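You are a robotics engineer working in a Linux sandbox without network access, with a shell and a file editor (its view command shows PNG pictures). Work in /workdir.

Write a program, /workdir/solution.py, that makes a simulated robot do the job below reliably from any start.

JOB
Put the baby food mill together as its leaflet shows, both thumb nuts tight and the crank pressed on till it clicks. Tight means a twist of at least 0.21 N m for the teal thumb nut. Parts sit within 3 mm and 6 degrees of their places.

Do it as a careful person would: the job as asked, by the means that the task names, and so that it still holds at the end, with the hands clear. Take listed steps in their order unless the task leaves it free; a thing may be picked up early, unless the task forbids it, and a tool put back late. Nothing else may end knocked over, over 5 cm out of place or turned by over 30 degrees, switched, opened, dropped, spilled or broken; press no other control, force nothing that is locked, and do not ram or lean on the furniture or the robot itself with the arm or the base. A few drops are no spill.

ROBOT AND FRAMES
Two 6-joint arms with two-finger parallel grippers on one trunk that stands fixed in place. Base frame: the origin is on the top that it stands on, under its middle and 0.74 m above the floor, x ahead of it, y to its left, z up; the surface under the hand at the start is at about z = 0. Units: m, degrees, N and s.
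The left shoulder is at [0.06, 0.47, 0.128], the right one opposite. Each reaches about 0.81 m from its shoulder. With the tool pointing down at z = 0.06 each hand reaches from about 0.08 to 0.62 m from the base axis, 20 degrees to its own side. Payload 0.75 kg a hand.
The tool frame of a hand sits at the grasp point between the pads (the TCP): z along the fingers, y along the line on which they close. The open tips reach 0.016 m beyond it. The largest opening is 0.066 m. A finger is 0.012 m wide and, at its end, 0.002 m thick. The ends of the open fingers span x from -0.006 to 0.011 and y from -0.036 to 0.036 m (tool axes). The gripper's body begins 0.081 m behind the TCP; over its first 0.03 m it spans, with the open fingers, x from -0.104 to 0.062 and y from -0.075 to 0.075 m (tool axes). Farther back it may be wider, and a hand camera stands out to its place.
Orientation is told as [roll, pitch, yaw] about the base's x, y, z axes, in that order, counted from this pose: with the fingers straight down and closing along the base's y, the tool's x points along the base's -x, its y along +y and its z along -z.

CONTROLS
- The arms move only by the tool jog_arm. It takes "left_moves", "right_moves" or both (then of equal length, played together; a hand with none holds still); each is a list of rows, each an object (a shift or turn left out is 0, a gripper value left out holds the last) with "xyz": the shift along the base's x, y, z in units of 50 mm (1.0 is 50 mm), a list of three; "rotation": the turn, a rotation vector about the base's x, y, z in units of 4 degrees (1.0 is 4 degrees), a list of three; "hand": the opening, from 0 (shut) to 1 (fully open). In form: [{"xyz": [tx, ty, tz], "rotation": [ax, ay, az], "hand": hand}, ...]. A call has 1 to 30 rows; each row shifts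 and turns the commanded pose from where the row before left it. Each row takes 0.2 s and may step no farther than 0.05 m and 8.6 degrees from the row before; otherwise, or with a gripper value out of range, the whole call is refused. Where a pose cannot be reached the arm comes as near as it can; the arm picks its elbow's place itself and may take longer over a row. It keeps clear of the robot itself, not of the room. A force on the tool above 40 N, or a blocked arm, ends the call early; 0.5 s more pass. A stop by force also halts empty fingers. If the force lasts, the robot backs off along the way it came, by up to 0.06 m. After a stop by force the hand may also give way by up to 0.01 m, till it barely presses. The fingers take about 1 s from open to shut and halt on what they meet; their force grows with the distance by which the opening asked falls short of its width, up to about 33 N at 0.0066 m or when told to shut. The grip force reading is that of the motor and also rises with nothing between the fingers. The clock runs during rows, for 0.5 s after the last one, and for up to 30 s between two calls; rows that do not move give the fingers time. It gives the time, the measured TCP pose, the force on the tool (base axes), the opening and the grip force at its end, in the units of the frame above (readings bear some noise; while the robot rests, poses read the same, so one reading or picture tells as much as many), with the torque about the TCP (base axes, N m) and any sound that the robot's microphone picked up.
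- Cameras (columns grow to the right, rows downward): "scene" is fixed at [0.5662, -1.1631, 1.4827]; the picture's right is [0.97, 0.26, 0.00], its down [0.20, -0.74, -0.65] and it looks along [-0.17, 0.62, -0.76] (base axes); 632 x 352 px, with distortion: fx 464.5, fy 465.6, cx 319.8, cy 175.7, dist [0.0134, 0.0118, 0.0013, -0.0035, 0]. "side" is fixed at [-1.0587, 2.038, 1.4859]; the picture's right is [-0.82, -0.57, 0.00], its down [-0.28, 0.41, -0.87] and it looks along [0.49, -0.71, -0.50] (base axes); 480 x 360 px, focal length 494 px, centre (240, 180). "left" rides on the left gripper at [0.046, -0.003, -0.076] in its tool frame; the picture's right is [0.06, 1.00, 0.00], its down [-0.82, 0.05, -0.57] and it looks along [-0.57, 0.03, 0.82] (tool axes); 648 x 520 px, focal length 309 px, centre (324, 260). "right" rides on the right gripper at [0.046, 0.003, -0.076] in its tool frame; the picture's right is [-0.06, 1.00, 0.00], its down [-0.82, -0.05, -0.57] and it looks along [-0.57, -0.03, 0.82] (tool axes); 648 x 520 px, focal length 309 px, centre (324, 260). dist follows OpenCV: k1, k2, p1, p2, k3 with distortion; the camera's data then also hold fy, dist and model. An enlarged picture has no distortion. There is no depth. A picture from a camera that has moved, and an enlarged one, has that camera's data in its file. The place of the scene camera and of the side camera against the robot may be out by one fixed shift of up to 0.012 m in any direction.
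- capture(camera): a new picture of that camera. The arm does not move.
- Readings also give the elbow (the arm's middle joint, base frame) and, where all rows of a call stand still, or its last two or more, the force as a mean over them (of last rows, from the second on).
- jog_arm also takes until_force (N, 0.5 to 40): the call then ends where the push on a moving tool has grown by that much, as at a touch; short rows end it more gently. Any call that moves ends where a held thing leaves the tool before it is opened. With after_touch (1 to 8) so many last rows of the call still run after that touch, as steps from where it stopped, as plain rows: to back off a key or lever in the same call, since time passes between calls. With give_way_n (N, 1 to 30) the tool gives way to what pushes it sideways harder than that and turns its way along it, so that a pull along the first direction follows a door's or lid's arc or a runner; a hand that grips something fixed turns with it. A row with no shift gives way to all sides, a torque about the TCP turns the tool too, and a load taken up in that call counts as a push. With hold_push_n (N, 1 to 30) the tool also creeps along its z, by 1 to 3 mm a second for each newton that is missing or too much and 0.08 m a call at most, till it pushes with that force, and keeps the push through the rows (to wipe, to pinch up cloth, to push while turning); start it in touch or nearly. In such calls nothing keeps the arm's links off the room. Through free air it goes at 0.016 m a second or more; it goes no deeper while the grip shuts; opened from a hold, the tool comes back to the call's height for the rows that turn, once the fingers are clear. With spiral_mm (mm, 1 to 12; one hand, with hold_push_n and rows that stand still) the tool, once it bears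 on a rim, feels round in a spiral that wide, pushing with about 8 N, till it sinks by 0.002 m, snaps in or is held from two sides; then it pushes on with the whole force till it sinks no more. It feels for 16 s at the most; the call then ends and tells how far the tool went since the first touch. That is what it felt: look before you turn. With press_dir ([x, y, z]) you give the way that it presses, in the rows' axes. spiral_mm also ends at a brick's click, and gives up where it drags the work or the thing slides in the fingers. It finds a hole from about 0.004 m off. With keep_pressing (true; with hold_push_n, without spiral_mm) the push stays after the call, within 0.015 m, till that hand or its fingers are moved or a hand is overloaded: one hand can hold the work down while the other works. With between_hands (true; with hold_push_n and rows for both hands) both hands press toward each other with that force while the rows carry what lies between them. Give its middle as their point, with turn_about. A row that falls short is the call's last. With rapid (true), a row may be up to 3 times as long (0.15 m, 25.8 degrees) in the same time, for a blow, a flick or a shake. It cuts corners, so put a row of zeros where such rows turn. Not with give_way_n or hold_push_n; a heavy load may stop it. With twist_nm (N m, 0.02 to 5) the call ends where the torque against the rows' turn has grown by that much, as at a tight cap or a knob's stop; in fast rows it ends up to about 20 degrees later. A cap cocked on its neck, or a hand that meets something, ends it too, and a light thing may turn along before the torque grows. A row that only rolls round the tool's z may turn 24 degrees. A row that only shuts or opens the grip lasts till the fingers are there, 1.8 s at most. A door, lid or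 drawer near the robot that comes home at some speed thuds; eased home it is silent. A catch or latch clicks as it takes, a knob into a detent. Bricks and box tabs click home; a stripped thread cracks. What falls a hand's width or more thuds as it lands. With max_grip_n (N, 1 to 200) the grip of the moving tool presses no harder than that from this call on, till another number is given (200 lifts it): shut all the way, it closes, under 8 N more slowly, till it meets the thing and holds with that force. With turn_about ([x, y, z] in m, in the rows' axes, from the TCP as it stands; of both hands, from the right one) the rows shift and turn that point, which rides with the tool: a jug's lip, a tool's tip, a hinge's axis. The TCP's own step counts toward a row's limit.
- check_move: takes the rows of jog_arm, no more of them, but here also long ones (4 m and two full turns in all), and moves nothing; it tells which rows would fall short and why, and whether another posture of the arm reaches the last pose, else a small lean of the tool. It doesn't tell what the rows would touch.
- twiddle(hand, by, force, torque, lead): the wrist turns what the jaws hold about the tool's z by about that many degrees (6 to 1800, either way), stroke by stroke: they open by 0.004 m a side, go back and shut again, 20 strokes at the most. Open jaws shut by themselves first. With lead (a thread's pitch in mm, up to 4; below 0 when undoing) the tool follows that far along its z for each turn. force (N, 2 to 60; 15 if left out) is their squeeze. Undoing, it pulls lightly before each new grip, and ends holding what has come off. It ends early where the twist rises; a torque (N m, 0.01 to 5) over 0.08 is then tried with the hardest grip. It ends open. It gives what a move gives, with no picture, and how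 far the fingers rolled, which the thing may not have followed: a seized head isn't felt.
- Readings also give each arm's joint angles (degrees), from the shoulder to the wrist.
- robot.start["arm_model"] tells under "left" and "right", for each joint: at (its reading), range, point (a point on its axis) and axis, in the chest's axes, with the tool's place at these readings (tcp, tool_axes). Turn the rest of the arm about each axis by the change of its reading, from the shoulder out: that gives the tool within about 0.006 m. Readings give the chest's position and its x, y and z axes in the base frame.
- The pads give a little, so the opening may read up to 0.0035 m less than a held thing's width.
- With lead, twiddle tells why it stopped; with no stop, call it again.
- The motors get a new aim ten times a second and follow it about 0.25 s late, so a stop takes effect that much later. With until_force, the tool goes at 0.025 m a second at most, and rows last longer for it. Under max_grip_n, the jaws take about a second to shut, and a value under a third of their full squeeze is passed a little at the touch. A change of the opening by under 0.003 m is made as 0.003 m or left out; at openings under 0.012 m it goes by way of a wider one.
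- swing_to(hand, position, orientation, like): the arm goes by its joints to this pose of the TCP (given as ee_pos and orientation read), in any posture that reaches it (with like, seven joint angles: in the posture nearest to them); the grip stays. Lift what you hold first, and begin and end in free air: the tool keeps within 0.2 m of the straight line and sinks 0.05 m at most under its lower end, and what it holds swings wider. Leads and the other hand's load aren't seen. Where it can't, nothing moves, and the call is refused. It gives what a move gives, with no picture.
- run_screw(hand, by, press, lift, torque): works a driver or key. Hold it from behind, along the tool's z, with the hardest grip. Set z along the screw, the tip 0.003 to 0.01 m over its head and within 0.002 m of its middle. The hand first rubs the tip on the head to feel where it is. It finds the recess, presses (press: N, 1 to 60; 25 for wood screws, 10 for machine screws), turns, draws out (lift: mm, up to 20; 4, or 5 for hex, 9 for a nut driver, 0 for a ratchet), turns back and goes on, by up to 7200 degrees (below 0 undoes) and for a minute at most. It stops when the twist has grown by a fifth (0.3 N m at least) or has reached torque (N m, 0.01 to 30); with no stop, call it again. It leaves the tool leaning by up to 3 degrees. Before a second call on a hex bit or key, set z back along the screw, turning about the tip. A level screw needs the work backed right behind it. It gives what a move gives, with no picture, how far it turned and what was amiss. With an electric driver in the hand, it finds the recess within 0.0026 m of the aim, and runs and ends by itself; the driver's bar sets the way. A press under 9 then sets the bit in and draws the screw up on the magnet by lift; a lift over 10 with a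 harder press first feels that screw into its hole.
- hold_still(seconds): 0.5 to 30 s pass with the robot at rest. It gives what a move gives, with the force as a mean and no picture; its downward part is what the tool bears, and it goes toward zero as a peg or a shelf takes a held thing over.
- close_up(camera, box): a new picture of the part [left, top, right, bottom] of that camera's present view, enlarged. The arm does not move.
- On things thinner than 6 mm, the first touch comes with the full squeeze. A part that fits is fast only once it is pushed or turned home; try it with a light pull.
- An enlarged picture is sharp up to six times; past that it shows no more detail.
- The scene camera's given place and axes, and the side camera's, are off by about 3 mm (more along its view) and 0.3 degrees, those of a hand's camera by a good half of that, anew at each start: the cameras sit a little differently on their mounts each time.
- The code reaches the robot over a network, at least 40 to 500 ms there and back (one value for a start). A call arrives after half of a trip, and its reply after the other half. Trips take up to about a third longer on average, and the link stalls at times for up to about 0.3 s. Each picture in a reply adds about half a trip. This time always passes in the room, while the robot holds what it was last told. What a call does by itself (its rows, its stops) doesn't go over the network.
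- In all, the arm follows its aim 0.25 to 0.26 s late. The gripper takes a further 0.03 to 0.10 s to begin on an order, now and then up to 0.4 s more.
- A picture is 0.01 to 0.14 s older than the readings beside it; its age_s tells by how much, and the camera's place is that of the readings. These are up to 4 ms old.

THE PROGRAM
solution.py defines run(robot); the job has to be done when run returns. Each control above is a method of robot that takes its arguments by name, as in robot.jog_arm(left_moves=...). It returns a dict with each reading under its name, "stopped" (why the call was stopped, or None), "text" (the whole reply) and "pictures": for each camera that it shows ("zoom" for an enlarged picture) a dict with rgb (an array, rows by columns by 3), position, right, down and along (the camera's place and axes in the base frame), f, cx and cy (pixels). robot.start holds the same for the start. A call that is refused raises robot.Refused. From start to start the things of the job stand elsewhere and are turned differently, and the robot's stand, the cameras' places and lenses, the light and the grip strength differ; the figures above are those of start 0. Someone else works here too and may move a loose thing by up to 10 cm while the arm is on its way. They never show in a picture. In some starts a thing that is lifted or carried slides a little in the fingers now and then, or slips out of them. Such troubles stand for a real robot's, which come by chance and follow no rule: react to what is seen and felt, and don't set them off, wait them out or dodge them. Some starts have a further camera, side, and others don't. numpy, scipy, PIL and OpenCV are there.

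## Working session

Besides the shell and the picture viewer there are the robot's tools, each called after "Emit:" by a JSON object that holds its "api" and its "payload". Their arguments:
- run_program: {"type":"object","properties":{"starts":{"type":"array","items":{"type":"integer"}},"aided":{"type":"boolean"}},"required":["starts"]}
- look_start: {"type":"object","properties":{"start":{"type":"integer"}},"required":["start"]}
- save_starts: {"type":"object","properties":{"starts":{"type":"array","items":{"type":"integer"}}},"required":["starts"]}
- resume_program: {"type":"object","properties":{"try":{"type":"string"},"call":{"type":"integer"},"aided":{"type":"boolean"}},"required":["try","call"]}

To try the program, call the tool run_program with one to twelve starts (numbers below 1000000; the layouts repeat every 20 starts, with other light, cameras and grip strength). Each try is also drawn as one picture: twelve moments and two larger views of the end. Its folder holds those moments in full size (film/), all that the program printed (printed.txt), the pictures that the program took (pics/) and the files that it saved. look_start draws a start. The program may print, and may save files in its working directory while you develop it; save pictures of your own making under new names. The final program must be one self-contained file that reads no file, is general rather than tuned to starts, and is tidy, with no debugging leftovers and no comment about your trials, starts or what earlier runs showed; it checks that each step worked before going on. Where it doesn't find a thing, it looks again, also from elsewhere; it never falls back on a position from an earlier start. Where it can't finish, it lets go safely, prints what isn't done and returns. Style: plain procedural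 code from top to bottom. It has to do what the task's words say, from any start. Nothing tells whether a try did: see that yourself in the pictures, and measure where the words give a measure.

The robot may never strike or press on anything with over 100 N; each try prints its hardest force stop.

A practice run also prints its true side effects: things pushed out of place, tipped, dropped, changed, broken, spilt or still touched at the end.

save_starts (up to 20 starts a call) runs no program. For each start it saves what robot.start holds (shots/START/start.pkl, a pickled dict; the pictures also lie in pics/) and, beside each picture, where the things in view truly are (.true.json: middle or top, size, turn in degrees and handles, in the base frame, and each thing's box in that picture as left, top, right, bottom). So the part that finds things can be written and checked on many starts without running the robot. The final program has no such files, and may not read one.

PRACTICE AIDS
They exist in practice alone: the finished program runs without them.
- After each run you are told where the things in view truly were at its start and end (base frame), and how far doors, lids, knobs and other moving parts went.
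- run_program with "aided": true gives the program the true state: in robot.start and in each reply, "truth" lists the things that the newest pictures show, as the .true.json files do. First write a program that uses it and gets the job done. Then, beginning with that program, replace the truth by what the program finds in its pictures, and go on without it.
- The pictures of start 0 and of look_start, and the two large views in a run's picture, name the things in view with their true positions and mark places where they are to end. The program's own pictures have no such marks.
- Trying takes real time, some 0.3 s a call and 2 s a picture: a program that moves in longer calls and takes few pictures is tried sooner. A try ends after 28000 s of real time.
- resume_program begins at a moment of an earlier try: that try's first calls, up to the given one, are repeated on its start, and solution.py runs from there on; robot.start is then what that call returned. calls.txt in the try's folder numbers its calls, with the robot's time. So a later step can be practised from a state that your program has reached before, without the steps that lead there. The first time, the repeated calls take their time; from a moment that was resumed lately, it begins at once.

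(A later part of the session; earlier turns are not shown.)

```bash
cd /workdir; ls; ls src dev runs; cat solution.py; cat src/a_geom.py
```

```text
dev
pics
runs
shots
solution.py
src
start0
dev:
a1.py
base.py
dv.py
k1.py
k2.py
k3.py
kin.pkl
m.png
m2.png
mont.py
s1.py
s2.py
truth.py

runs:
002_start1
003_start17
004_start17
005_start0
006_start0
006_start11
006_start4
007_start0
008_start0
008_start24
008_start51

src:
a_geom.py
c_vision.py
d_arm.py
import pickle
for f in ('a_geom','c_vision','d_arm'): exec(open(f'/workdir/src/{f}.py').read())
def run(robot):
    set_up(robot); log=[]; rng=np.random.default_rng(0)
    def go(h,q,tag,speed=.15,wait=1):
        q0=joints(h); ok=send(h,rows_between(h,arms[h]['command'],q,speed)+[q]*wait)
        log.append((tag,h,q0,q,joints(h),ok,state['reply'][h+'_wrist_force'],state['reply'][h+'_wrist_torque'],chain(h,joints(h))[1]))
    for h,s in (('left',1),('right',-1)):
        go(h,posture(h,pointing((.3,.3*s,.25),-30*s)),'park')
    for h,s in (('left',1),('right',-1)):
        for c in ((.28,.1*s,.21),(.25,.35*s,.13)):
            q=posture(h,pointing(c,-30*s,-10))
            go(h,q,'big')
            for k in range(6): go(h,q+np.radians(2)*rng.choice([-1,1],6),'mid')
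        go(h,posture(h,pointing((.14,.1*s,.15),-60*s)),'big')
        call('jog_arm',**{h+'_moves':[{'hand':0}]})
        for z in (.06,.04,.03,.02,.01,0,-.01,-.02,-.03,0,.03,.1):
            go(h,posture(h,pointing((.14,.1*s,z),-60*s)),f'z{z}',.05)
        go(h,posture(h,pointing((.25,.35*s,.25),-30*s)),'park')
    pickle.dump((log,arms),open('log.pkl','wb'))
import cv2
import numpy as np
from scipy.spatial import ConvexHull, cKDTree
from scipy.spatial.transform import Rotation

MM = 0.001
UP = np.array([0.0, 0.0, 1.0])


# ---------------------------------------------------------------- rigid motions

def frame(position=(0, 0, 0), axes=None):
    T = np.eye(4)
    T[:3, 3] = position
    if axes is not None:
        T[:3, :3] = axes
    return T


def turn(axis, degrees):
    vector = np.eye(3)['xyz'.index(axis)] if isinstance(axis, str) else unit(axis)
    return frame(axes=cv2.Rodrigues(vector * np.radians(degrees))[0])


def unit(vector):
    vector = np.asarray(vector, float)
    return vector / np.maximum(np.linalg.norm(vector, axis=-1, keepdims=True), 1e-12)


def inv(T):
    return frame(-T[:3, :3].T @ T[:3, 3], T[:3, :3].T)


def apply(T, points):
    return np.asarray(points, float) @ T[:3, :3].T + T[:3, 3]


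def motion(step):
    """The transform of a small step: a shift and a rotation vector."""
    return frame(step[:3], cv2.Rodrigues(np.array(step[3:], float))[0])


def step_of(T):
    return np.r_[T[:3, 3], Rotation.from_matrix(T[:3, :3]).as_rotvec()]


def gap(A, B):
    """Shift and rotation vector, in base axes, that lead from pose A to pose B."""
    return np.r_[B[:3, 3] - A[:3, 3], Rotation.from_matrix(B[:3, :3] @ A[:3, :3].T).as_rotvec()]


def nudged(T, step):
    return frame(T[:3, 3] + step[:3], motion(step)[:3, :3] @ T[:3, :3])


def raised(T, height):
    return frame((0, 0, height)) @ T


def angle(a, b):
    return np.degrees(np.arccos(np.clip(unit(a) @ unit(b), -1, 1)))


# ---------------------------------------------------------------- meshes, drawn in millimetres

COLOURS = ['other', 'teal', 'green', 'orange', 'yellow', 'red', 'cream', 'steel', 'tray', 'finger']


def lathe(colour, profile, x=0.0, sides=32):
    """A solid of revolution; its (radius, height) profile climbs the outer wall."""
    around = np.arange(sides) * 2 * np.pi / sides
    ring = np.c_[np.cos(around), np.sin(around)] * (1 + np.pi ** 2 / (3 * sides ** 2))
    points = np.vstack([np.c_[ring * r + (x, 0), np.full(sides, z)] for r, z in profile])
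    faces = []
    for i in range(len(profile)):
        j = (i + 1) % len(profile)
        for k in range(sides):
            m = (k + 1) % sides
            if profile[i][0] > 0:
                faces.append((i * sides + k, i * sides + m, j * sides + m))
            if profile[j][0] > 0:
                faces.append((i * sides + k, j * sides + m, j * sides + k))
    return points, np.array(faces), colour


def hull(colour, points):
    """The convex solid round the points."""
    points = np.array(points, float)
    shell = ConvexHull(points)
    faces = shell.simplices.copy()
    a, b, c = points[faces.T]
    inward = np.sum(np.cross(b - a, c - a) * shell.equations[:, :3], 1) < 0
    faces[inward] = faces[inward, ::-1]
    return points, faces, colour


def box(colour, xs, ys, zs, T=np.eye(4)):
    return hull(colour, apply(T, [(x, y, z) for x in xs for y in ys for z in zs]))


def slab(colour, half_x, half_y, corner, zs):
    """A plate with rounded corners."""
    arc = np.radians(np.linspace(0, 90, 7))
    return hull(colour, [(sx * (half_x - corner + corner * np.cos(a)), sy * (half_y - corner + corner * np.sin(a)), z)
                         for a in arc for sx in (-1, 1) for sy in (-1, 1) for z in zs])


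def solid(*pieces):
    """One mesh of several pieces, with its edges and the two faces at each."""
    points, faces, colours, edges, sides = [], [], [], [], []
    for P, F, colour in pieces:
        _, first, same = np.unique(np.round(P, 4) + 0.0, axis=0, return_index=True, return_inverse=True)
        F = first[same.ravel()][F] + len(points)
        met = {}
        for k, face in enumerate(F, len(faces)):
            for a, b in zip(face, np.roll(face, 1)):
                if (b, a) in met:
                    edges.append((a, b))
                    sides.append((k, met[b, a]))
                met[a, b] = k
        points += list(P * MM)
        faces += list(F)
        colours += [COLOURS.index(colour)] * len(F)
    points, faces, edges, sides = map(np.array, (points, faces, edges, sides))
    a, b, c = points[faces.T]
    normals = unit(np.cross(b - a, c - a))
    bend = np.sum(normals[sides[:, 0]] * normals[sides[:, 1]], 1)
    keep = bend < 0.9999
    return dict(points=points, faces=faces, colours=np.array(colours), normals=normals,
                edges=edges[keep], sides=sides[keep], crease=bend[keep] < 0.85)
```

```bash
cd /workdir; cat src/c_vision.py; cat src/d_arm.py
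```

```text
# ---------------------------------------------------------------- pictures and edge fitting

HUES = {'teal': (177, 20, 0.36), 'green': (100, 26, 0.36), 'orange': (23, 11, 0.5), 'yellow': (49, 12, 0.3),
        'red': (358, 11, 0.42)}


def ramp(value, low, high):
    return np.clip((value - low) / (high - low), 0, 1)


def view_of(picture):
    """A picture with its camera and, for each colour of the parts, a map of how well the pixels match it."""
    rgb = cv2.GaussianBlur(np.asarray(picture['rgb'], np.float32) / 255, (0, 0), 0.8)
    hue, saturation, value = cv2.split(cv2.cvtColor(rgb, cv2.COLOR_RGB2HSV))
    maps = np.zeros((len(COLOURS),) + hue.shape, np.float32)
    for colour, (middle, spread, least) in HUES.items():
        off = np.abs((hue - middle + 180) % 360 - 180)
        maps[COLOURS.index(colour)] = (ramp(off, spread + 6, spread - 2) * ramp(saturation, least - 0.08, least + 0.08)
                                       * ramp(value, 0.05, 0.11))
    warm = rgb[..., 0] - np.maximum(rgb[..., 2] + 0.01, rgb[..., 1] - 0.035)
    maps[COLOURS.index('cream')] = (ramp(warm + ramp(value, 0.85, 0.97) * 0.04, -0.01, 0.02) * ramp(saturation, 0.42, 0.3)
                                    * ramp(value, 0.25, 0.4))
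    u, _, vt = np.linalg.svd(np.c_[picture['right'], picture['down'], picture['along']])
    return dict(lab=cv2.cvtColor(rgb, cv2.COLOR_RGB2Lab), maps=maps, camera=frame(picture['position'], u @ vt),
                f=picture['f'], centre=np.array([picture['cx'] - 0.5, picture['cy'] - 0.5]), size=np.array(hue.shape[::-1]))


def pixels(view, points):
    local = apply(inv(view['camera']), points)
    return view['centre'] + view['f'] * local[..., :2] / np.maximum(local[..., 2:], 1e-3)


def rays(view, spots):
    """Directions through pixels, in the camera's axes, of depth one."""
    spots = np.atleast_2d(spots)
    return np.c_[(spots - view['centre']) / view['f'], np.ones(len(spots))]


def cast(view, bodies, spots):
    """Depth, colour, normal and body number of what each pixel should show."""
    through = rays(view, spots).astype(np.float32)
    depth, colour = np.full(len(through), 9.0), np.zeros(len(through), int)
    normal, owner = np.zeros((len(through), 3)), np.full(len(through), -1)
    for number, (mesh, pose) in enumerate(bodies):
        T = inv(view['camera']) @ pose
        points, normals = apply(T, mesh['points']), mesh['normals'] @ T[:3, :3].T
        near = np.arange(len(through))
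        if points[:, 2].min() > 0.002:
            flat = points[:, :2] / points[:, 2:]
            near = np.flatnonzero(np.all((through[:, :2] >= flat.min(0)) & (through[:, :2] <= flat.max(0)), 1))
        offset = np.sum(normals * points[mesh['faces'][:, 0]], 1)
        front = np.flatnonzero(offset < 0)
        a, b, c = points[mesh['faces'][front].T]
        inside = np.ones((len(near), len(front)), bool)
        for p, q in ((a, b), (b, c), (c, a)):
            inside &= through[near] @ np.cross(p, q).T.astype(np.float32) <= 0
        ray, face = np.nonzero(inside)
        ray, face = near[ray], front[face]
        far = offset[face] / np.minimum(np.sum(normals[face] * through[ray], 1), -1e-9)
        order = np.argsort(-far)
        order = order[far[order] < depth[ray[order]]]
        ray, face = ray[order], face[order]
        depth[ray], colour[ray], normal[ray], owner[ray] = far[order], mesh['colours'][face], normals[face], number
    return depth, colour, normal, owner


def outline(view, bodies, others, most):
    """Points on the edges of the bodies that the view should show, with the way across them and the colours beside."""
    ends = []
    for mesh, pose in bodies:
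        eye = apply(inv(pose), view['camera'][:3, 3])
        facing = np.sum(mesh['normals'] * (eye - mesh['points'][mesh['faces'][:, 0]]), 1) > 0
        one, two = facing[mesh['sides'].T]
        ends.append(apply(pose, mesh['points'][mesh['edges'][(one != two) | (one & mesh['crease'])]]))
    ends = np.vstack(ends)
    ends = ends[apply(inv(view['camera']), ends)[..., 2].min(1) > 0.01]
    flat = pixels(view, ends)
    shown = np.all((flat.max(1) > 0) & (flat.min(1) < view['size']), 1)
    ends, flat = ends[shown], flat[shown]
    along = flat[:, 1] - flat[:, 0]
    run = np.r_[0, np.cumsum(np.minimum(np.linalg.norm(along, axis=1), view['size'][0]))]
    marks = np.arange(0.5, run[-1], max(2.5, run[-1] / most))
    k = np.searchsorted(run, marks) - 1
    share = ((marks - run[k]) / (run[k + 1] - run[k]))[:, None]
    points = ends[k, 0] * (1 - share) + ends[k, 1] * share
    across = unit(along[k][:, ::-1] * (1, -1))
    spots = pixels(view, points)
    shown = np.all((spots > 4) & (spots < view['size'] - 5), 1)
    points, across, spots = points[shown], across[shown], spots[shown]
    depth, colour, normal, owner = (x.reshape(2, len(spots), *x.shape[1:]) for x in
                                    cast(view, bodies + others, np.r_[spots - 0.7 * across, spots + 0.7 * across]))
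    distance = apply(inv(view['camera']), points)[:, 2]
    pixel = distance / view['f']
    grazing = np.abs(np.sum(normal * unit(rays(view, spots)), 2))
    touching = np.abs(depth - distance) < 0.3 * MM + 1.5 * pixel / np.maximum(grazing, 0.12)
    seen = np.any(touching & (owner >= 0) & (owner < len(bodies)), 0) & np.all(touching | (depth > distance), 0)
    jump = ~touching.all(0) | (colour[0] != colour[1])
    keep = seen & (jump | (np.sum(normal[0] * normal[1], 1) < 0.85))
    return dict(points=points[keep], across=across[keep], spots=spots[keep], colours=colour[:, keep], jump=jump[keep])


def edge_candidates(view, line, reach):
    """For each outline point, the three best edges across it: their offsets in pixels and their weights."""
    steps = np.arange(-reach - 4, reach + 5, dtype=np.float32)
    grid = (line['spots'][:, None] + line['across'][:, None] * steps[:, None]).astype(np.float32)
    side = (line['across'][:, None, ::-1] * (1.2, -1.2)).astype(np.float32)

    def sample(image):
        return sum(cv2.remap(image, grid + k * side, None, cv2.INTER_LINEAR, borderMode=cv2.BORDER_REPLICATE)
                   for k in (-1, 0, 1)) / 3

    lab = sample(view['lab'])
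    slope = np.linalg.norm(lab[:, 2:] - lab[:, :-2], axis=2)[:, 2:-2]
    before, now, after = slope[:, :-2], slope[:, 1:-1], slope[:, 2:]
    first, second = line['colours']
    gate = np.where((first == second)[:, None], 0.15, np.full(now.shape, 0.3))
    known = np.zeros(len(first), bool)
    for colour in np.unique(line['colours']):
        if COLOURS[colour] in HUES or COLOURS[colour] == 'cream':
            match = sample(view['maps'][colour])
            low = np.maximum(match[:, :-8], match[:, 2:-6]), np.minimum(match[:, :-8], match[:, 2:-6])
            high = np.maximum(match[:, 8:], match[:, 6:-2]), np.minimum(match[:, 8:], match[:, 6:-2])
            score = np.where(((first == colour) & (second == colour))[:, None], 0.35 * low[0] * high[0],
                             np.where((first == colour)[:, None], low[0] * (1 - 0.9 * high[1]), high[0] * (1 - 0.9 * low[1])))
            here = (first == colour) | (second == colour)
            gate[here] = np.maximum(gate[here] * known[here, None], score[here])
            known |= here
    weight = np.where((now >= before) & (now > after), gate * now ** 2 / (now ** 2 + 16), 0)
    fine = 0.5 * (after - before) / np.maximum(2 * now - before - after, 1e-6)
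    best = np.argsort(-weight * np.exp(-0.5 * (steps[4:-4] / reach) ** 2), axis=1)[:, :3]
    return np.take_along_axis(steps[4:-4] + np.clip(fine, -0.5, 0.5), best, 1), np.take_along_axis(weight, best, 1)


def fit(views, bodies, others, origin, spread, search, most=900):
    """Move the bodies as one until their edges lie on those of the views.

    spread is the doubt about the three shifts (mm) and turns (degrees) in the frame origin, search how far off (mm) an
    edge is first sought. Gives the move, the share of the colour edges that were found, and the remaining doubt."""
    prior = np.diag(1 / np.r_[np.array(spread[:3]) * MM, np.radians(spread[3:])] ** 2)
    state, information, share = np.eye(4), prior, 0.0
    widths = [search * MM * 0.55 ** k for k in range(9) if search * 0.55 ** k > 0.9] + [0.8 * MM] * 2
    for width in widths:
        now = origin @ state
        moved = [(mesh, now @ inv(origin) @ pose) for mesh, pose in bodies]
        rows = []
        for view in views:
            line = outline(view, moved, others, most)
            if len(line['points']) < 8:
                continue
            local = apply(inv(view['camera']), line['points'])
            scale = local[:, 2] / view['f']
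            offsets, weights = edge_candidates(view, line, int(np.clip(width / np.median(scale), 3, 70)))
            pull = np.c_[line['across'], -np.sum(line['across'] * local[:, :2], 1) / local[:, 2]]
            pull = pull @ view['camera'][:3, :3].T @ now[:3, :3]
            rows.append((np.c_[pull, np.cross(apply(inv(now), line['points']), pull)], offsets * scale[:, None], weights,
                         scale, line['colours'][0] != line['colours'][1]))
        if not rows:
            return np.eye(4), 0.0, np.linalg.inv(prior)
        J, offsets, weights, scale, border = (np.concatenate(x) for x in zip(*rows))
        step = np.zeros(6)
        for sigma in width * np.array([0.7, 0.6, 0.5, 0.4, 0.3, 0.25, 0.2]):
            sigma = np.maximum(sigma, 0.8 * scale)[:, None]
            miss = offsets - (J @ step)[:, None]
            like = weights * np.exp(-0.5 * (miss / sigma) ** 2)
            belief = like / (like.sum(1, keepdims=True) + 0.04) * weights / sigma ** 2 * min(1, 60 / len(J))
            information = J.T @ (J * belief.sum(1)[:, None]) + prior
            step = np.linalg.solve(information, J.T @ np.sum(belief * offsets, 1) - prior @ step_of(state))
        state = state @ motion(step)
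        found = np.any((np.abs(miss) < np.maximum(0.6 * MM, 1.5 * scale)[:, None]) & (weights > 0.1), 1)
        share = found[border].sum() / max(border.sum(), 15)
    return origin @ state @ inv(origin), share, np.linalg.inv(information)


def silhouette(view, bodies, colour=None, shrink=1):
    """The pixels that the bodies, or their faces of one colour, cover."""
    mask = np.zeros(view['size'][::-1] // shrink, np.uint8)
    for mesh, pose in bodies:
        eye = apply(inv(pose), view['camera'][:3, 3])
        use = np.sum(mesh['normals'] * (eye - mesh['points'][mesh['faces'][:, 0]]), 1) > 0
        if colour:
            use &= mesh['colours'] == COLOURS.index(colour)
        flat = np.clip((pixels(view, apply(pose, mesh['points'])) + 0.5) / shrink - 0.5, -3000, 3000)
        for triangle in np.round(flat[mesh['faces'][use]] * 8).astype(np.int32):
            cv2.fillConvexPoly(mask, triangle, 1, shift=3)
    return mask


# ---------------------------------------------------------------- the arms

HANDS = ('left', 'right')
JOINTS = [0, 1, 3, 4, 5, 6]
DOWN = frame(axes=np.diag([-1.0, 1.0, -1.0]))
OPEN = 66 * MM
state = {}
arms = {}


class Trouble(Exception):
    """A step did not go as it should."""


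def call(control, **arguments):
    reply = getattr(state['robot'], control)(**arguments)
    if 'left_ee_pos' in reply:
        state['reply'] = reply
    return reply


def set_up(robot):
    state.update(robot=robot, reply=robot.start)
    chest = frame(robot.start['chest position'], np.array(robot.start['chest axes']).T)
    for hand in HANDS:
        model = robot.start['arm_model'][hand]
        u, _, vt = np.linalg.svd(np.array(model['tool_axes']).T)
        arms[hand] = dict(at=np.radians(model['at'])[JOINTS], limits=np.radians(model['range'])[JOINTS],
                          axes=unit(np.array(model['axis'])[JOINTS]) @ chest[:3, :3].T,
                          points=apply(chest, model['point'])[JOINTS], tool=chest @ frame(model['tcp'], u @ vt),
                          offsets=np.zeros(6), base=np.eye(4), mount=np.eye(4), held=None)
        arms[hand]['lens'] = inv(read_pose(hand)) @ view_of(robot.start['pictures'][hand])['camera']
        arms[hand]['command'] = joints(hand)


def chain(hand, q):
    """The tool's pose for these joint angles, its Jacobian and the joints' places."""
    arm, T, axes, points = arms[hand], np.eye(4), [], []
    for axis, point, change in zip(arm['axes'], arm['points'], q - arm['at']):
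        axes.append(T[:3, :3] @ axis)
        points.append(T[:3, :3] @ point + T[:3, 3])
        R = cv2.Rodrigues(axis * change)[0]
        T = T @ frame(point - R @ point, R)
    T, axes, points = T @ arm['tool'], np.array(axes), np.array(points)
    return T, np.r_[np.cross(axes, T[:3, 3] - points).T, axes.T], points


def read_pose(hand):
    axes = Rotation.from_euler('xyz', state['reply'][hand + '_orientation'], degrees=True).as_matrix()
    return frame(state['reply'][hand + '_ee_pos'], axes) @ DOWN


def joints(hand):
    """The joint angles, made finer with the reading of the tool's pose."""
    q = np.radians(state['reply'][hand + '_joint angles'])[JOINTS]
    T, J, _ = chain(hand, q)
    return q + np.linalg.solve(J.T @ J + 1e-5 * np.eye(6), J.T @ gap(T, read_pose(hand)))


def tool(hand, q=None):
    """Where the tool truly is, by the calibration."""
    q = joints(hand) if q is None else q
    return arms[hand]['base'] @ chain(hand, q + arms[hand]['offsets'])[0]


def opening(hand):
    return state['reply'][hand + '_grip_width']


def posture(hand, pose, near=None, margin=6):
    """Joint readings that put the tool at this pose, or None where the arm cannot get there with ease."""
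    arm = arms[hand]
    goal = inv(arm['base']) @ pose
    if near is None:
        q = np.radians([0.0, 10, 80, 0, 80, 0])
        T, J, points = chain(hand, q)
        wrist = goal[:3, 3] - goal[:3, 2] * np.linalg.norm(T[:3, 3] - points[4]) - points[1]
        if np.linalg.norm(wrist) > np.linalg.norm(points[2] - points[1]) + np.linalg.norm(points[4] - points[2]):
            return None
        q[0] = (np.arctan2(wrist[1], wrist[0]) - np.arctan2(*(points[4] - points[1])[1::-1])) * J[5, 0]
        T, J, _ = chain(hand, q)
        twist = Rotation.from_matrix(goal[:3, :3] @ T[:3, :3].T).as_quat()
        q[5] = 2 * np.arctan2(twist[:3] @ J[3:, 5], twist[3])
    else:
        q = near + arm['offsets']
    for _ in range(20):
        T, J, _ = chain(hand, q)
        miss = gap(T, goal)
        if np.abs(miss).max() < 2e-5:
            break
        step = np.linalg.solve(J.T @ J + 1e-5 * np.eye(6), J.T @ miss)
        q = q + step * min(1, 0.6 / np.abs(step).max())
    else:
        return None
    q = (q - arm['offsets'] + np.pi) % (2 * np.pi) - np.pi
    inside = np.all((q > arm['limits'][:, 0] + np.radians(margin)) & (q < arm['limits'][:, 1] - np.radians(margin)))
    elbow, roll, pitch = np.degrees(q[2:5])
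    return q if inside and 18 + margin < elbow < 158 - margin and abs(roll) < 110 - margin and pitch > 12 + margin else None


def rows_between(hand, start, end, speed):
    """Joint angles from start to end, a row's step apart, easing in and out."""
    poses = [chain(hand, start + (end - start) * s)[0] for s in np.linspace(0, 1, 5)]
    steps = np.array([gap(a, b) for a, b in zip(poses, poses[1:])]) * 4
    count = max(np.linalg.norm(steps[:, :3], axis=1).max() / (0.2 * speed),
                np.degrees(np.linalg.norm(steps[:, 3:], axis=1).max()) / 7)
    count = int(np.ceil(count))
    pace = np.ones(max(count, 1)) if count < 4 else np.r_[0.35, 0.7, np.ones(count - 2), 0.7, 0.35]
    return [start + (end - start) * s for s in np.cumsum(pace) / pace.sum()]


def send(hand, path, **options):
    """Command a row for each set of joint angles. Tells whether all rows were carried out."""
    arm = arms[hand]
    for first in range(0, len(path), 30):
        poses = [chain(hand, q)[0] for q in [arm['command']] + path[first:first + 30]]
        steps = [gap(a, b) for a, b in zip(poses, poses[1:])]
        rows = [{'xyz': (s[:3] / 0.05).tolist(), 'rotation': (np.degrees(s[3:]) / 4).tolist()} for s in steps]
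        reply = call('jog_arm', **{hand + '_moves': rows}, **options)
        arm['command'] = path[first:first + 30][-1]
        if reply['stopped'] or 'out of reach' in reply['text']:
            arm['command'] = joints(hand)
            return False
    return True


def pointing(position, yaw=0, pitch=0, roll=0):
    return frame(position) @ turn('z', yaw) @ turn('y', pitch) @ turn('x', roll) @ DOWN
```

```bash
cd /workdir; cat dev/dv.py dev/s1.py dev/s2.py dev/k1.py dev/truth.py dev/base.py dev/mont.py
```

```text
import sys,pickle,glob,os
for _f in sorted(glob.glob('/workdir/src/[a-c]*.py')): exec(compile(open(_f).read(),_f,'exec'))
np.set_printoptions(precision=2,suppress=True,linewidth=170)
def load(f):
    p=pickle.load(open(f,'rb')); v=view_of(p); v['pic']=p; v['rgb']=p['rgb']; v['name']=f; return v
def draw(v,bodies,others=[],up=1):
    im=cv2.resize(np.ascontiguousarray(v['rgb'][...,::-1]),None,fx=up,fy=up,interpolation=cv2.INTER_CUBIC)
    L=outline(v,bodies,others,2500)
    for s in L['spots']:
        x,y=np.round((s+.5)*up-.5).astype(int); im[y:y+1+(up>1),x:x+1+(up>1)]=(255,0,255)
    return im[::-1,::-1]
def sheet(ims,out='/workdir/dev/m.png',cols=3,scale=1):
    ims=[cv2.resize(i,None,fx=scale,fy=scale,interpolation=cv2.INTER_AREA) for i in ims]
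    h=max(i.shape[0] for i in ims); w=max(i.shape[1] for i in ims)
    W=np.zeros((h*((len(ims)+cols-1)//cols),w*cols,3),np.uint8)
    for k,i in enumerate(ims): W[k//cols*h:k//cols*h+i.shape[0],k%cols*w:k%cols*w+i.shape[1]]=i
    cv2.imwrite(out,W)
def coarse(v,bodies,colour):
    m=silhouette(v,bodies,colour,4).astype(np.float32); o=cv2.resize(v['maps'][COLOURS.index(colour)],m.shape[::-1],interpolation=cv2.INTER_AREA)
    P=45; o=cv2.copyMakeBorder(2*o-1,P,P,P,P,cv2.BORDER_CONSTANT,value=0)
    r=cv2.matchTemplate(o,m,cv2.TM_CCORR); y,x=np.unravel_index(r.argmax(),r.shape)
    ys,xs=np.nonzero(m); c=np.array([xs.mean(),ys.mean()])*4
    a,b=unit(rays(v,c)[0]),unit(rays(v,c+4*np.array([x-P,y-P]))[0])
    v['camera']=v['camera']@motion(np.r_[0,0,0,np.cross(b,a)])
def deg(s): return np.r_[s[:3]*1000,np.degrees(s[3:])]
def shape_fit(make,par,free,views,poses,others=lambda v:[],spread=(20,20,20,5,5,5),iters=3,search=2):
    """joint refinement of shape parameters with a free pose per view"""
    par=dict(par)
    for it in range(iters):
        mesh=make(par); H=np.zeros((len(free),)*2); g=np.zeros(len(free)); sh=[]
        D=[(make({**par,k:par[k]+0.02})['points']-mesh['points'])/0.02 for k in free]
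        for i,v in enumerate(views):
            M,s,_=fit([v],[(mesh,poses[i])],others(v),poses[i],spread,search); poses[i]=T=M@poses[i]; sh.append(s)
            L=outline(v,[(mesh,T)],others(v),1500); loc=apply(inv(v['camera']),L['points']); sc=loc[:,2]/v['f']
            off,w=edge_candidates(v,L,int(np.clip(search*MM/np.median(sc),3,40))); off=off*sc[:,None]
            sg=np.maximum(search*MM*0.5*0.7**it,sc)[:,None]; like=w*np.exp(-.5*(off/sg)**2); b=like/(like.sum(1,keepdims=True)+.04)*w/(sc[:,None]+1e-4)**2
            pull=np.c_[L['across'],-np.sum(L['across']*loc[:,:2],1)/loc[:,2]]@v['camera'][:3,:3].T@T[:3,:3]
            P=apply(inv(T),L['points']); A,B=mesh['points'][mesh['edges'].T]
            t=np.clip(np.einsum('ijk,jk->ij',P[:,None]-A,B-A)/np.sum((B-A)**2,1),0,1)
            e=np.linalg.norm(A+t[...,None]*(B-A)-P[:,None],axis=2).argmin(1); t=t[np.arange(len(P)),e][:,None]
            Js=np.array([np.sum(pull*(d[mesh['edges'][e,0]]*(1-t)+d[mesh['edges'][e,1]]*t),1) for d in D]).T
            J=np.c_[pull,np.cross(P,pull),Js]; Hh=J.T@(J*b.sum(1)[:,None]); gg=J.T@np.sum(b*off,1)
            Hh[:6,:6]+=np.diag(1/np.r_[np.array(spread[:3])*MM,np.radians(spread[3:])]**2)
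            K=np.linalg.solve(Hh[:6,:6],Hh[:6,6:]); H+=Hh[6:,6:]-Hh[6:,:6]@K; g+=gg[6:]-K.T@gg[:6]
        d=np.linalg.solve(H+np.eye(len(free))*4,g)
        for k,x in zip(free,d): par[k]=round(float(par[k]+x),2)
    print(par,'\n shares',np.array(sh),'\n sd',dict(zip(free,np.round(np.sqrt(np.diag(np.linalg.inv(H+np.eye(len(free))*1e-3))),2).tolist())))
    return par
exec(open('/workdir/dev/dv.py').read())
def make(p):
    ps=[slab('teal',p['hx'],p['hy'],p['cr'],(p['pb'],p['pt'])),lathe('teal',[(p['ro'],14),(p['ro'],p['rh']),(p['ri'],p['rh']),(p['ri'],14)],sides=48)]
    for s in(-1,1):
        ps+=[lathe('teal',[(0,p['pt']),(p['c0'],p['pt']),(p['c1'],p['ch']),(0,p['ch'])],s*p['px'],24),lathe('steel',[(0,p['ch']),(p['r1'],p['ch']),(p['r1'],p['h1']),(p['r2'],p['h1']+1),(p['r2'],p['h2']-1.5),(p['r3'],p['h2']),(0,p['h2'])],s*p['px'],20)]
    return solid(*ps)
par=dict(hx=100,hy=55,cr=25,pb=0.5,pt=13.5,ro=32.5,rh=20,ri=28,c0=13,c1=10,ch=75,px=72,r1=5,h1=137,r2=4,h2=154,r3=2.8)
T=frame((.295,.07,0))@turn('z',-90); mesh=make(par); poses=[]; vs=[]; Ts=[]
for run,y in (('006_start0',.07),('006_start4',.07),('006_start11',.02)):
  T=frame((.295,y,0))@turn('z',-90)
  for f in sorted(glob.glob(f'runs/{run}/s[lr]*.pkl')):
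    v=load(f); v['cam0']=v['camera']; vs.append(v); Ts.append(T)
    coarse(v,[(mesh,T)],'teal'); M,s,_=fit([v],[(mesh,T)],[],T,(20,20,20,5,5,5),10); poses.append(M@T)
for s in (2,1.5): par=shape_fit(make,par,[k for k in par if k not in('px','pb')],vs,poses,search=s)
out=[]
for v,P,T in zip(vs,poses,Ts):
    cam=T@inv(P)@v['camera']; r=v['pic']['read']; h=v['pic']['hand']
    tool=frame(r[h+'_ee_pos'],Rotation.from_euler('xyz',r[h+'_orientation'],degrees=True).as_matrix()@np.diag([-1,1,-1]))
    true=cam@inv(v['cam0'])@tool
    out.append((v['name'],h,r[h+'_joint angles'],tool,true,r))
    print(v['name'][5:-4],np.round(np.delete(r[h+'_joint angles'],2)).astype(int),'base',deg(gap(tool,true)),'tool',deg(step_of(inv(tool)@true))[3:])
pickle.dump(out,open('dev/kin.pkl','wb'))
exec(open('/workdir/dev/dv.py').read())
import sys
R4='runs/004_start17/'
def tube(c,ro,z0,z1,ri,ch,x=0,sides=32,b=0.0):
    return lathe(c,[(ri+ch,z0),(ro,z0),(ro,z1),(ri+ch,z1),(ri,z1-ch),(ri,z0+ch)],x,sides)
def at(x,y,z,yaw): return frame((x,y,z))@turn('z',yaw)
def hopper(p):
    ps=[lathe('orange',[(p['rh'],0),(p['rb'],0),(p['rb'],p['zb']),(p['ro'],57),(p['ri'],57),(p['rf'],p['zc']),(p['rf'],p['zf']),(p['rh'],p['zf'])],sides=48)]
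    for s in(-1,1):
        ps+=[tube('orange',p['tr'],p['t0'],p['t1'],p['ti'],p['tc'],s*72,24),box('orange',(s*50,s*63),(-p['wy'],p['wy']),(p['w0'],p['w1']))]
    return solid(*ps)
def crank(p):
    return solid(lathe('red',[(0,p['sd']),(3.3,p['sd']),(3.3,1.5),(p['sc'],0),(p['r'],0),(p['r'],p['h']-.8),(p['r']-.8,p['h']),(0,p['h'])]),
      box('red',(10,p['ax']),(-p['ay'],p['ay']),(p['a0'],p['a1'])),
      lathe('red',[(0,p['a1']),(p['k0'],p['a1']),(p['k1'],p['kz1']),(p['k2'],p['kz2']),(p['k3'],45),(0,45)],p['kx'],24))
def sieve(p): return solid(lathe('steel',[(0,0),(31,0),(31,p['t']),(0,p['t'])],sides=48),lathe('cream',[(0,p['t']),(p['r'],p['t']),(p['r'],p['h']),(p['rc'],p['h']),(p['ri'],p['h']-1.2),(p['ri'],3),(0,3)]))
def sleeve(p): return solid(tube('green',9,0,p['h'],p['ri'],p['c']))
def nut(p): return solid(tube('teal',p['r'],0,16,p['ri'],p['c']))
def bridge(p): return solid(box('cream',(-62,62),(-p['y'],p['y']),(0,p['h'])),tube('cream',p['rm'],0,p['h'],p['im'],p['cm']),*[tube('cream',p['re'],0,p['h'],p['ie'],p['ce'],s*72) for s in(-1,1)])
def paddle(p):
    ps=[lathe('steel',[(0,0),(p['p0'],0),(p['p1'],2),(p['p1'],p['c0']),(4,p['c1']),(p['r'],p['s']),(p['rt'],p['s']+.3),(p['rt'],76),(0,76)],sides=20),lathe('yellow',[(0,p['c0']),(p['cr'],p['c0']),(p['cr'],p['c1']),(0,p['c1'])])]
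    for s in(0,180): ps.append(box('yellow',(p['b0'],p['b1']),(-p['bt'],p['bt']),(-p['bh'],p['bh']),turn('z',s)@frame((0,0,p['bz']))@turn('x',p['ba'])))
    return solid(*ps)
jobs=dict(
 hopper=(hopper,dict(rh=21,rb=35,zb=10,ro=52.5,ri=50.3,rf=32,zc=10,zf=6,tr=10.5,t0=5,t1=55,ti=5.6,tc=2.2,wy=3,w0=35,w1=54),'orange',[R4+'hop_top.pkl',R4+'hop_45.pkl'],at(.385,.325,.004,-90)),
 sieve=(sieve,dict(t=1.5,r=7,h=17,rc=4.7,ri=3.4),'cream',[R4+'sieve_top.pkl',R4+'sieve_30.pkl'],at(.429,-.16,.004,0)),
 sleeve=(sleeve,dict(h=25,ri=4.4,c=1.2),'green',[R4+'sleeve_top.pkl',R4+'sleeve_30.pkl'],at(.386,-.224,.004,0)),
 nut=(nut,dict(r=14.5,ri=4.2,c=.8),'teal',[R4+'nut_top.pkl',R4+'nut_35.pkl'],at(.33,-.185,.004,0)),
 bridge=(bridge,dict(y=8,h=12,rm=12,im=4.4,cm=2.5,re=13,ie=5.5,ce=2.5),'cream',[R4+'bridge_top.pkl',R4+'bridge_35.pkl'],at(.294,-.276,.004,176)),
 crank=(crank,dict(sd=12,sc=4.8,r=12.5,h=23,ax=40,ay=5,a0=17,a1=22,k0=6,k1=8.3,kz1=28,k2=8,kz2=39,k3=5.5,kx=35),'red',[f'runs/007_start0/cr0{i}.pkl' for i in range(7)],None),
 paddle=(paddle,dict(p0=2,p1=3,c0=14,c1=20,r=4,s=65,rt=3,cr=9,b0=9,b1=28,bt=1.2,bh=10,bz=10,ba=35),'yellow',[R4+'paddle_top.pkl',R4+'paddle_40.pkl'],None))
ims=[]
for n in sys.argv[1:]:
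    make,par,col,fs,T=jobs[n]; vs=[load(f) for f in fs]; mesh=make(par); poses=[]
    Ts=[T]
    if n=='crank': Ts=[at(.228,.437,.017,125)@turn('x',s)@frame((-.0155,0,-.0225)) for s in(90,-90)]
    if n=='paddle': Ts=[at(.497,-.353,.007,a)@turn('x',96)@frame((0,0,-.038)) for a in(32,212)]
    for v in vs:
        best=[]; c0=v['camera']
        for T in Ts:
            v['camera']=c0; coarse(v,[(mesh,T)],col); M,s,_=fit([v],[(mesh,T)],[],T,(10,10,10,6,6,6),5); best.append((s,M@T,v['camera']))
        s,P,v['camera']=max(best,key=lambda b:b[0]); poses.append(P)
    print(n)
    for s in (3,2,1.2): par=shape_fit(make,par,list(par),vs,poses,search=s,spread=(10,10,10,3,3,3)) 
    ims+=[draw(v,[(make(par),P)]) for v,P in list(zip(vs,poses))[:4:1 if n!='crank' else 3]]
sheet(ims,cols=4,scale=.75)
exec(open('/workdir/dev/dv.py').read())
D=pickle.load(open('dev/kin.pkl','rb'))
def fk(m,q):
    T=np.eye(4); ax=[];pt=[]
    for j in (0,1,3,4,5,6):
        a=unit(m['axis'][j]); p=np.array(m['point'][j])+(0,0,.128)
        ax.append(T[:3,:3]@a); pt.append(apply(T,p))
        T=T@frame(p)@turn(a,q[j]-m['at'][j])@frame(-p)
    u,_,vt=np.linalg.svd(np.array(m['tool_axes']).T)
    return T@frame(np.array(m['tcp'])+(0,0,.128),u@vt),np.array(ax),np.array(pt)
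for s in (0,4,11):
  am=pickle.load(open(f'shots/{s}/start.pkl','rb'))['arm_model']
  for h in('left','right'):
    rows=[d for d in D if f'start{s}/' in d[0] and d[1]==h]
    A=[];b=[];fe=[]
    for n,_,q,tool,true,r in rows:
        T,ax,pt=fk(am[h],q); fe.append(deg(gap(T,tool)))
        p=tool[:3,3]; J=np.r_[np.cross(ax,p-pt).T,ax.T]
        coms=[pt[0],(pt[1]+pt[2])/2,(pt[2]+pt[3])/2,pt[3],(pt[4]+pt[5])/2,pt[5]*.8+p*.2]; ms=[.8,.8,.3,.4,.1,.7]
        tau=np.array([sum(ax[j]@np.cross(coms[k]-pt[j],[0,0,-9.81*ms[k]]) for k in range(j,6)) for j in range(6)])
        R=tool[:3,:3]; Z=np.zeros((3,3)); lever=p-pt[0]
        sk=lambda v:np.array([[0,-v[2],v[1]],[v[2],0,-v[0]],[-v[1],v[0],0]])
        A.append(np.c_[J,J*tau,np.r_[R,Z],np.r_[Z,R],np.r_[np.eye(3),Z],np.r_[-sk(lever),np.eye(3)]]); b.append(gap(tool,true))
    A=np.array(A);b=np.array(b); W=1/np.r_[[.0005]*3,[np.radians(.15)]*3]
    print(s,h,'fk err',np.abs(fe).max(0))
    d=np.radians
    for name,sg in (('offsets+cam',np.r_[[d(3)]*6,[1e-9]*6,[.002]*3,[d(.2)]*3,[1e-9]*6]),('+sag',np.r_[[d(3)]*6,[d(1)]*6,[.002]*3,[d(.2)]*3,[1e-9]*6]),('+base',np.r_[[d(3)]*6,[d(1)]*6,[.002]*3,[d(.2)]*3,[.003]*3,[d(.3)]*3])):
        AA=(A*W[None,:,None]).reshape(-1,A.shape[2]); x=np.linalg.solve(AA.T@AA+np.diag(1/sg**2),AA.T@(b*W).ravel())
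        res=np.array([deg(e) for e in b-A@x])
        print('  ',name,'rms',res.std(0),'dq',np.degrees(x[:6]),'sag',np.degrees(x[6:12]),'cam',deg(x[12:18]),'base',deg(x[18:]))
import json,glob
def truth(i):
    d={}
    for f in sorted(glob.glob(f'/workdir/shots/{i}/pics/*.true.json')):
        for t in json.load(open(f))['things']:
            d[(t['name'],tuple(t['centre']))]=t
    return list(d.values())
if __name__=='__main__':
    by={}
    for i in range(20):
        for t in truth(i): by.setdefault(t['name'],[]).append((i,t))
    for n in sorted(by):
        print(n)
        for i,t in by[n]: print('  ',i,t['centre'],t.get('size'),t.get('yaw'),t.get('tilt'),t.get('foot_top_z'))
import numpy as np, cv2, pickle, time
from scipy.spatial.transform import Rotation as Rot
R0=np.diag([-1.,1.,-1.])
S={'cmd':{},'log':[]}
def ori(r,p,y): return Rot.from_euler('xyz',[r,p,y],degrees=True).as_matrix()@R0
def pose(h):
    r=S['last']; return np.array(r[h+'_ee_pos'],float), ori(*r[h+'_orientation'])
def init(robot):
    S['robot']=robot; S['last']=robot.start
    for h in ('left','right'): S['cmd'][h]=pose(h)
def call(name,**k):
    r=getattr(S['robot'],name)(**k)
    if 'left_ee_pos' in r: S['last']=r
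    return r
def rows_to(p0,R0_,p1,R1,hand=None,step=0.03,astep=6):
    rv=Rot.from_matrix(R1@R0_.T).as_rotvec(degrees=True); d=np.array(p1)-p0
    n=int(max(1,np.ceil(np.linalg.norm(d)/step),np.ceil(np.linalg.norm(rv)/astep)))
    rows=[{'xyz':list(d/n/0.05),'rotation':list(rv/n/4)} for _ in range(n)]
    if hand is not None:
        for r in rows: r['hand']=hand
    return rows
def go(h,p,R,hand=None,**k):
    p0,Rc=S['cmd'][h]
    rows=rows_to(p0,Rc,p,R,hand)+[{}]*2
    S['cmd'][h]=(np.array(p,float),R)
    while rows:
        r=call('jog_arm',**{h+'_moves':rows[:30]},**k); rows=rows[30:]
        if r['stopped']:
            S['cmd'][h]=pose(h); print(h,'->',np.round(p,4),'got',r[h+'_ee_pos'],r[h+'_orientation'],r['stopped']); break
    return r
def grip(h,w):
    return call('jog_arm',**{h+'_moves':[{'hand':w}]})
def project(pic,P):
    d=np.atleast_2d(P)-pic['position']
    z=d@pic['along']
    return np.c_[pic['cx']+pic['f']*(d@pic['right'])/z, pic['cy']+pic['f']*(d@pic['down'])/z]
def camat(h):
    p,R=pose(h); s=1 if h=='left' else -1
    al=np.array([-0.57,0.03*s,0.82]); al/=np.linalg.norm(al)
    ri=np.array([0.06*s,1,0.]); ri-=al*(ri@al); ri/=np.linalg.norm(ri); dn=np.cross(al,ri)
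    return dict(position=p+R@[0.046,-0.003*s,-0.076],right=R@ri,down=R@dn,along=R@al,f=309.4,cx=324,cy=260)
def keep(h,pic,tag):
    pic=dict(pic); pic['hand']=h; pic['read']={k:v for k,v in S['last'].items() if k not in('pictures','text')}
    pickle.dump(pic,open(tag+'.pkl','wb')); cv2.imwrite(tag+'.png',pic['rgb'][::-1,::-1,::-1]); return pic
def snap(h,tag): return keep(h,call('capture',camera=h)['pictures'][h],tag)
def zoom(h,P,w,tag):
    c=camat(h); u,v=project(c,P)[0]; dist=(np.array(P)-c['position'])@c['along']
    a=min(324,max(54,w/2/dist*c['f'])); b=a*520/648
    u=np.clip(u,a,648-a); v=np.clip(v,b,520-b)
    r=call('close_up',camera=h,box=[int(u-a),int(v-b),int(u+a),int(v+b)])
    return keep(h,r['pictures']['zoom'],tag)
def aim(h,P,dist,el,az,off=12,roll=0):
    s=1 if h=='left' else -1
    d=np.array([np.cos(np.radians(el))*np.cos(np.radians(az)),np.cos(np.radians(el))*np.sin(np.radians(az)),-np.sin(np.radians(el))])
    R=Rot.from_rotvec(d*roll,degrees=True).as_matrix()@ori(0,el-90+off,az)
    go(h,np.array(P)-d*dist-R@[0.046,-0.003*s,-0.076],R)
import sys
from PIL import Image, ImageDraw
# usage: mont.py out cols scale rot files...
out,cols,scale,rot=sys.argv[1],int(sys.argv[2]),float(sys.argv[3]),int(sys.argv[4])
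fs=sys.argv[5:]
ims=[Image.open(f).convert('RGB') for f in fs]
ims=[i.rotate(rot,expand=True).resize((int(i.width*scale),int(i.height*scale)),Image.LANCZOS) for i in ims]
w=max(i.width for i in ims);h=max(i.height for i in ims)
W=Image.new('RGB',(w*cols,h*((len(ims)+cols-1)//cols)))
for k,i in enumerate(ims):
    ImageDraw.Draw(i).text((3,3),'/'.join(fs[k].split('/')[-3:]).replace('/pics',''),fill=(255,255,0))
    W.paste(i,((k%cols)*w,(k//cols)*h))
W.save(out)
```

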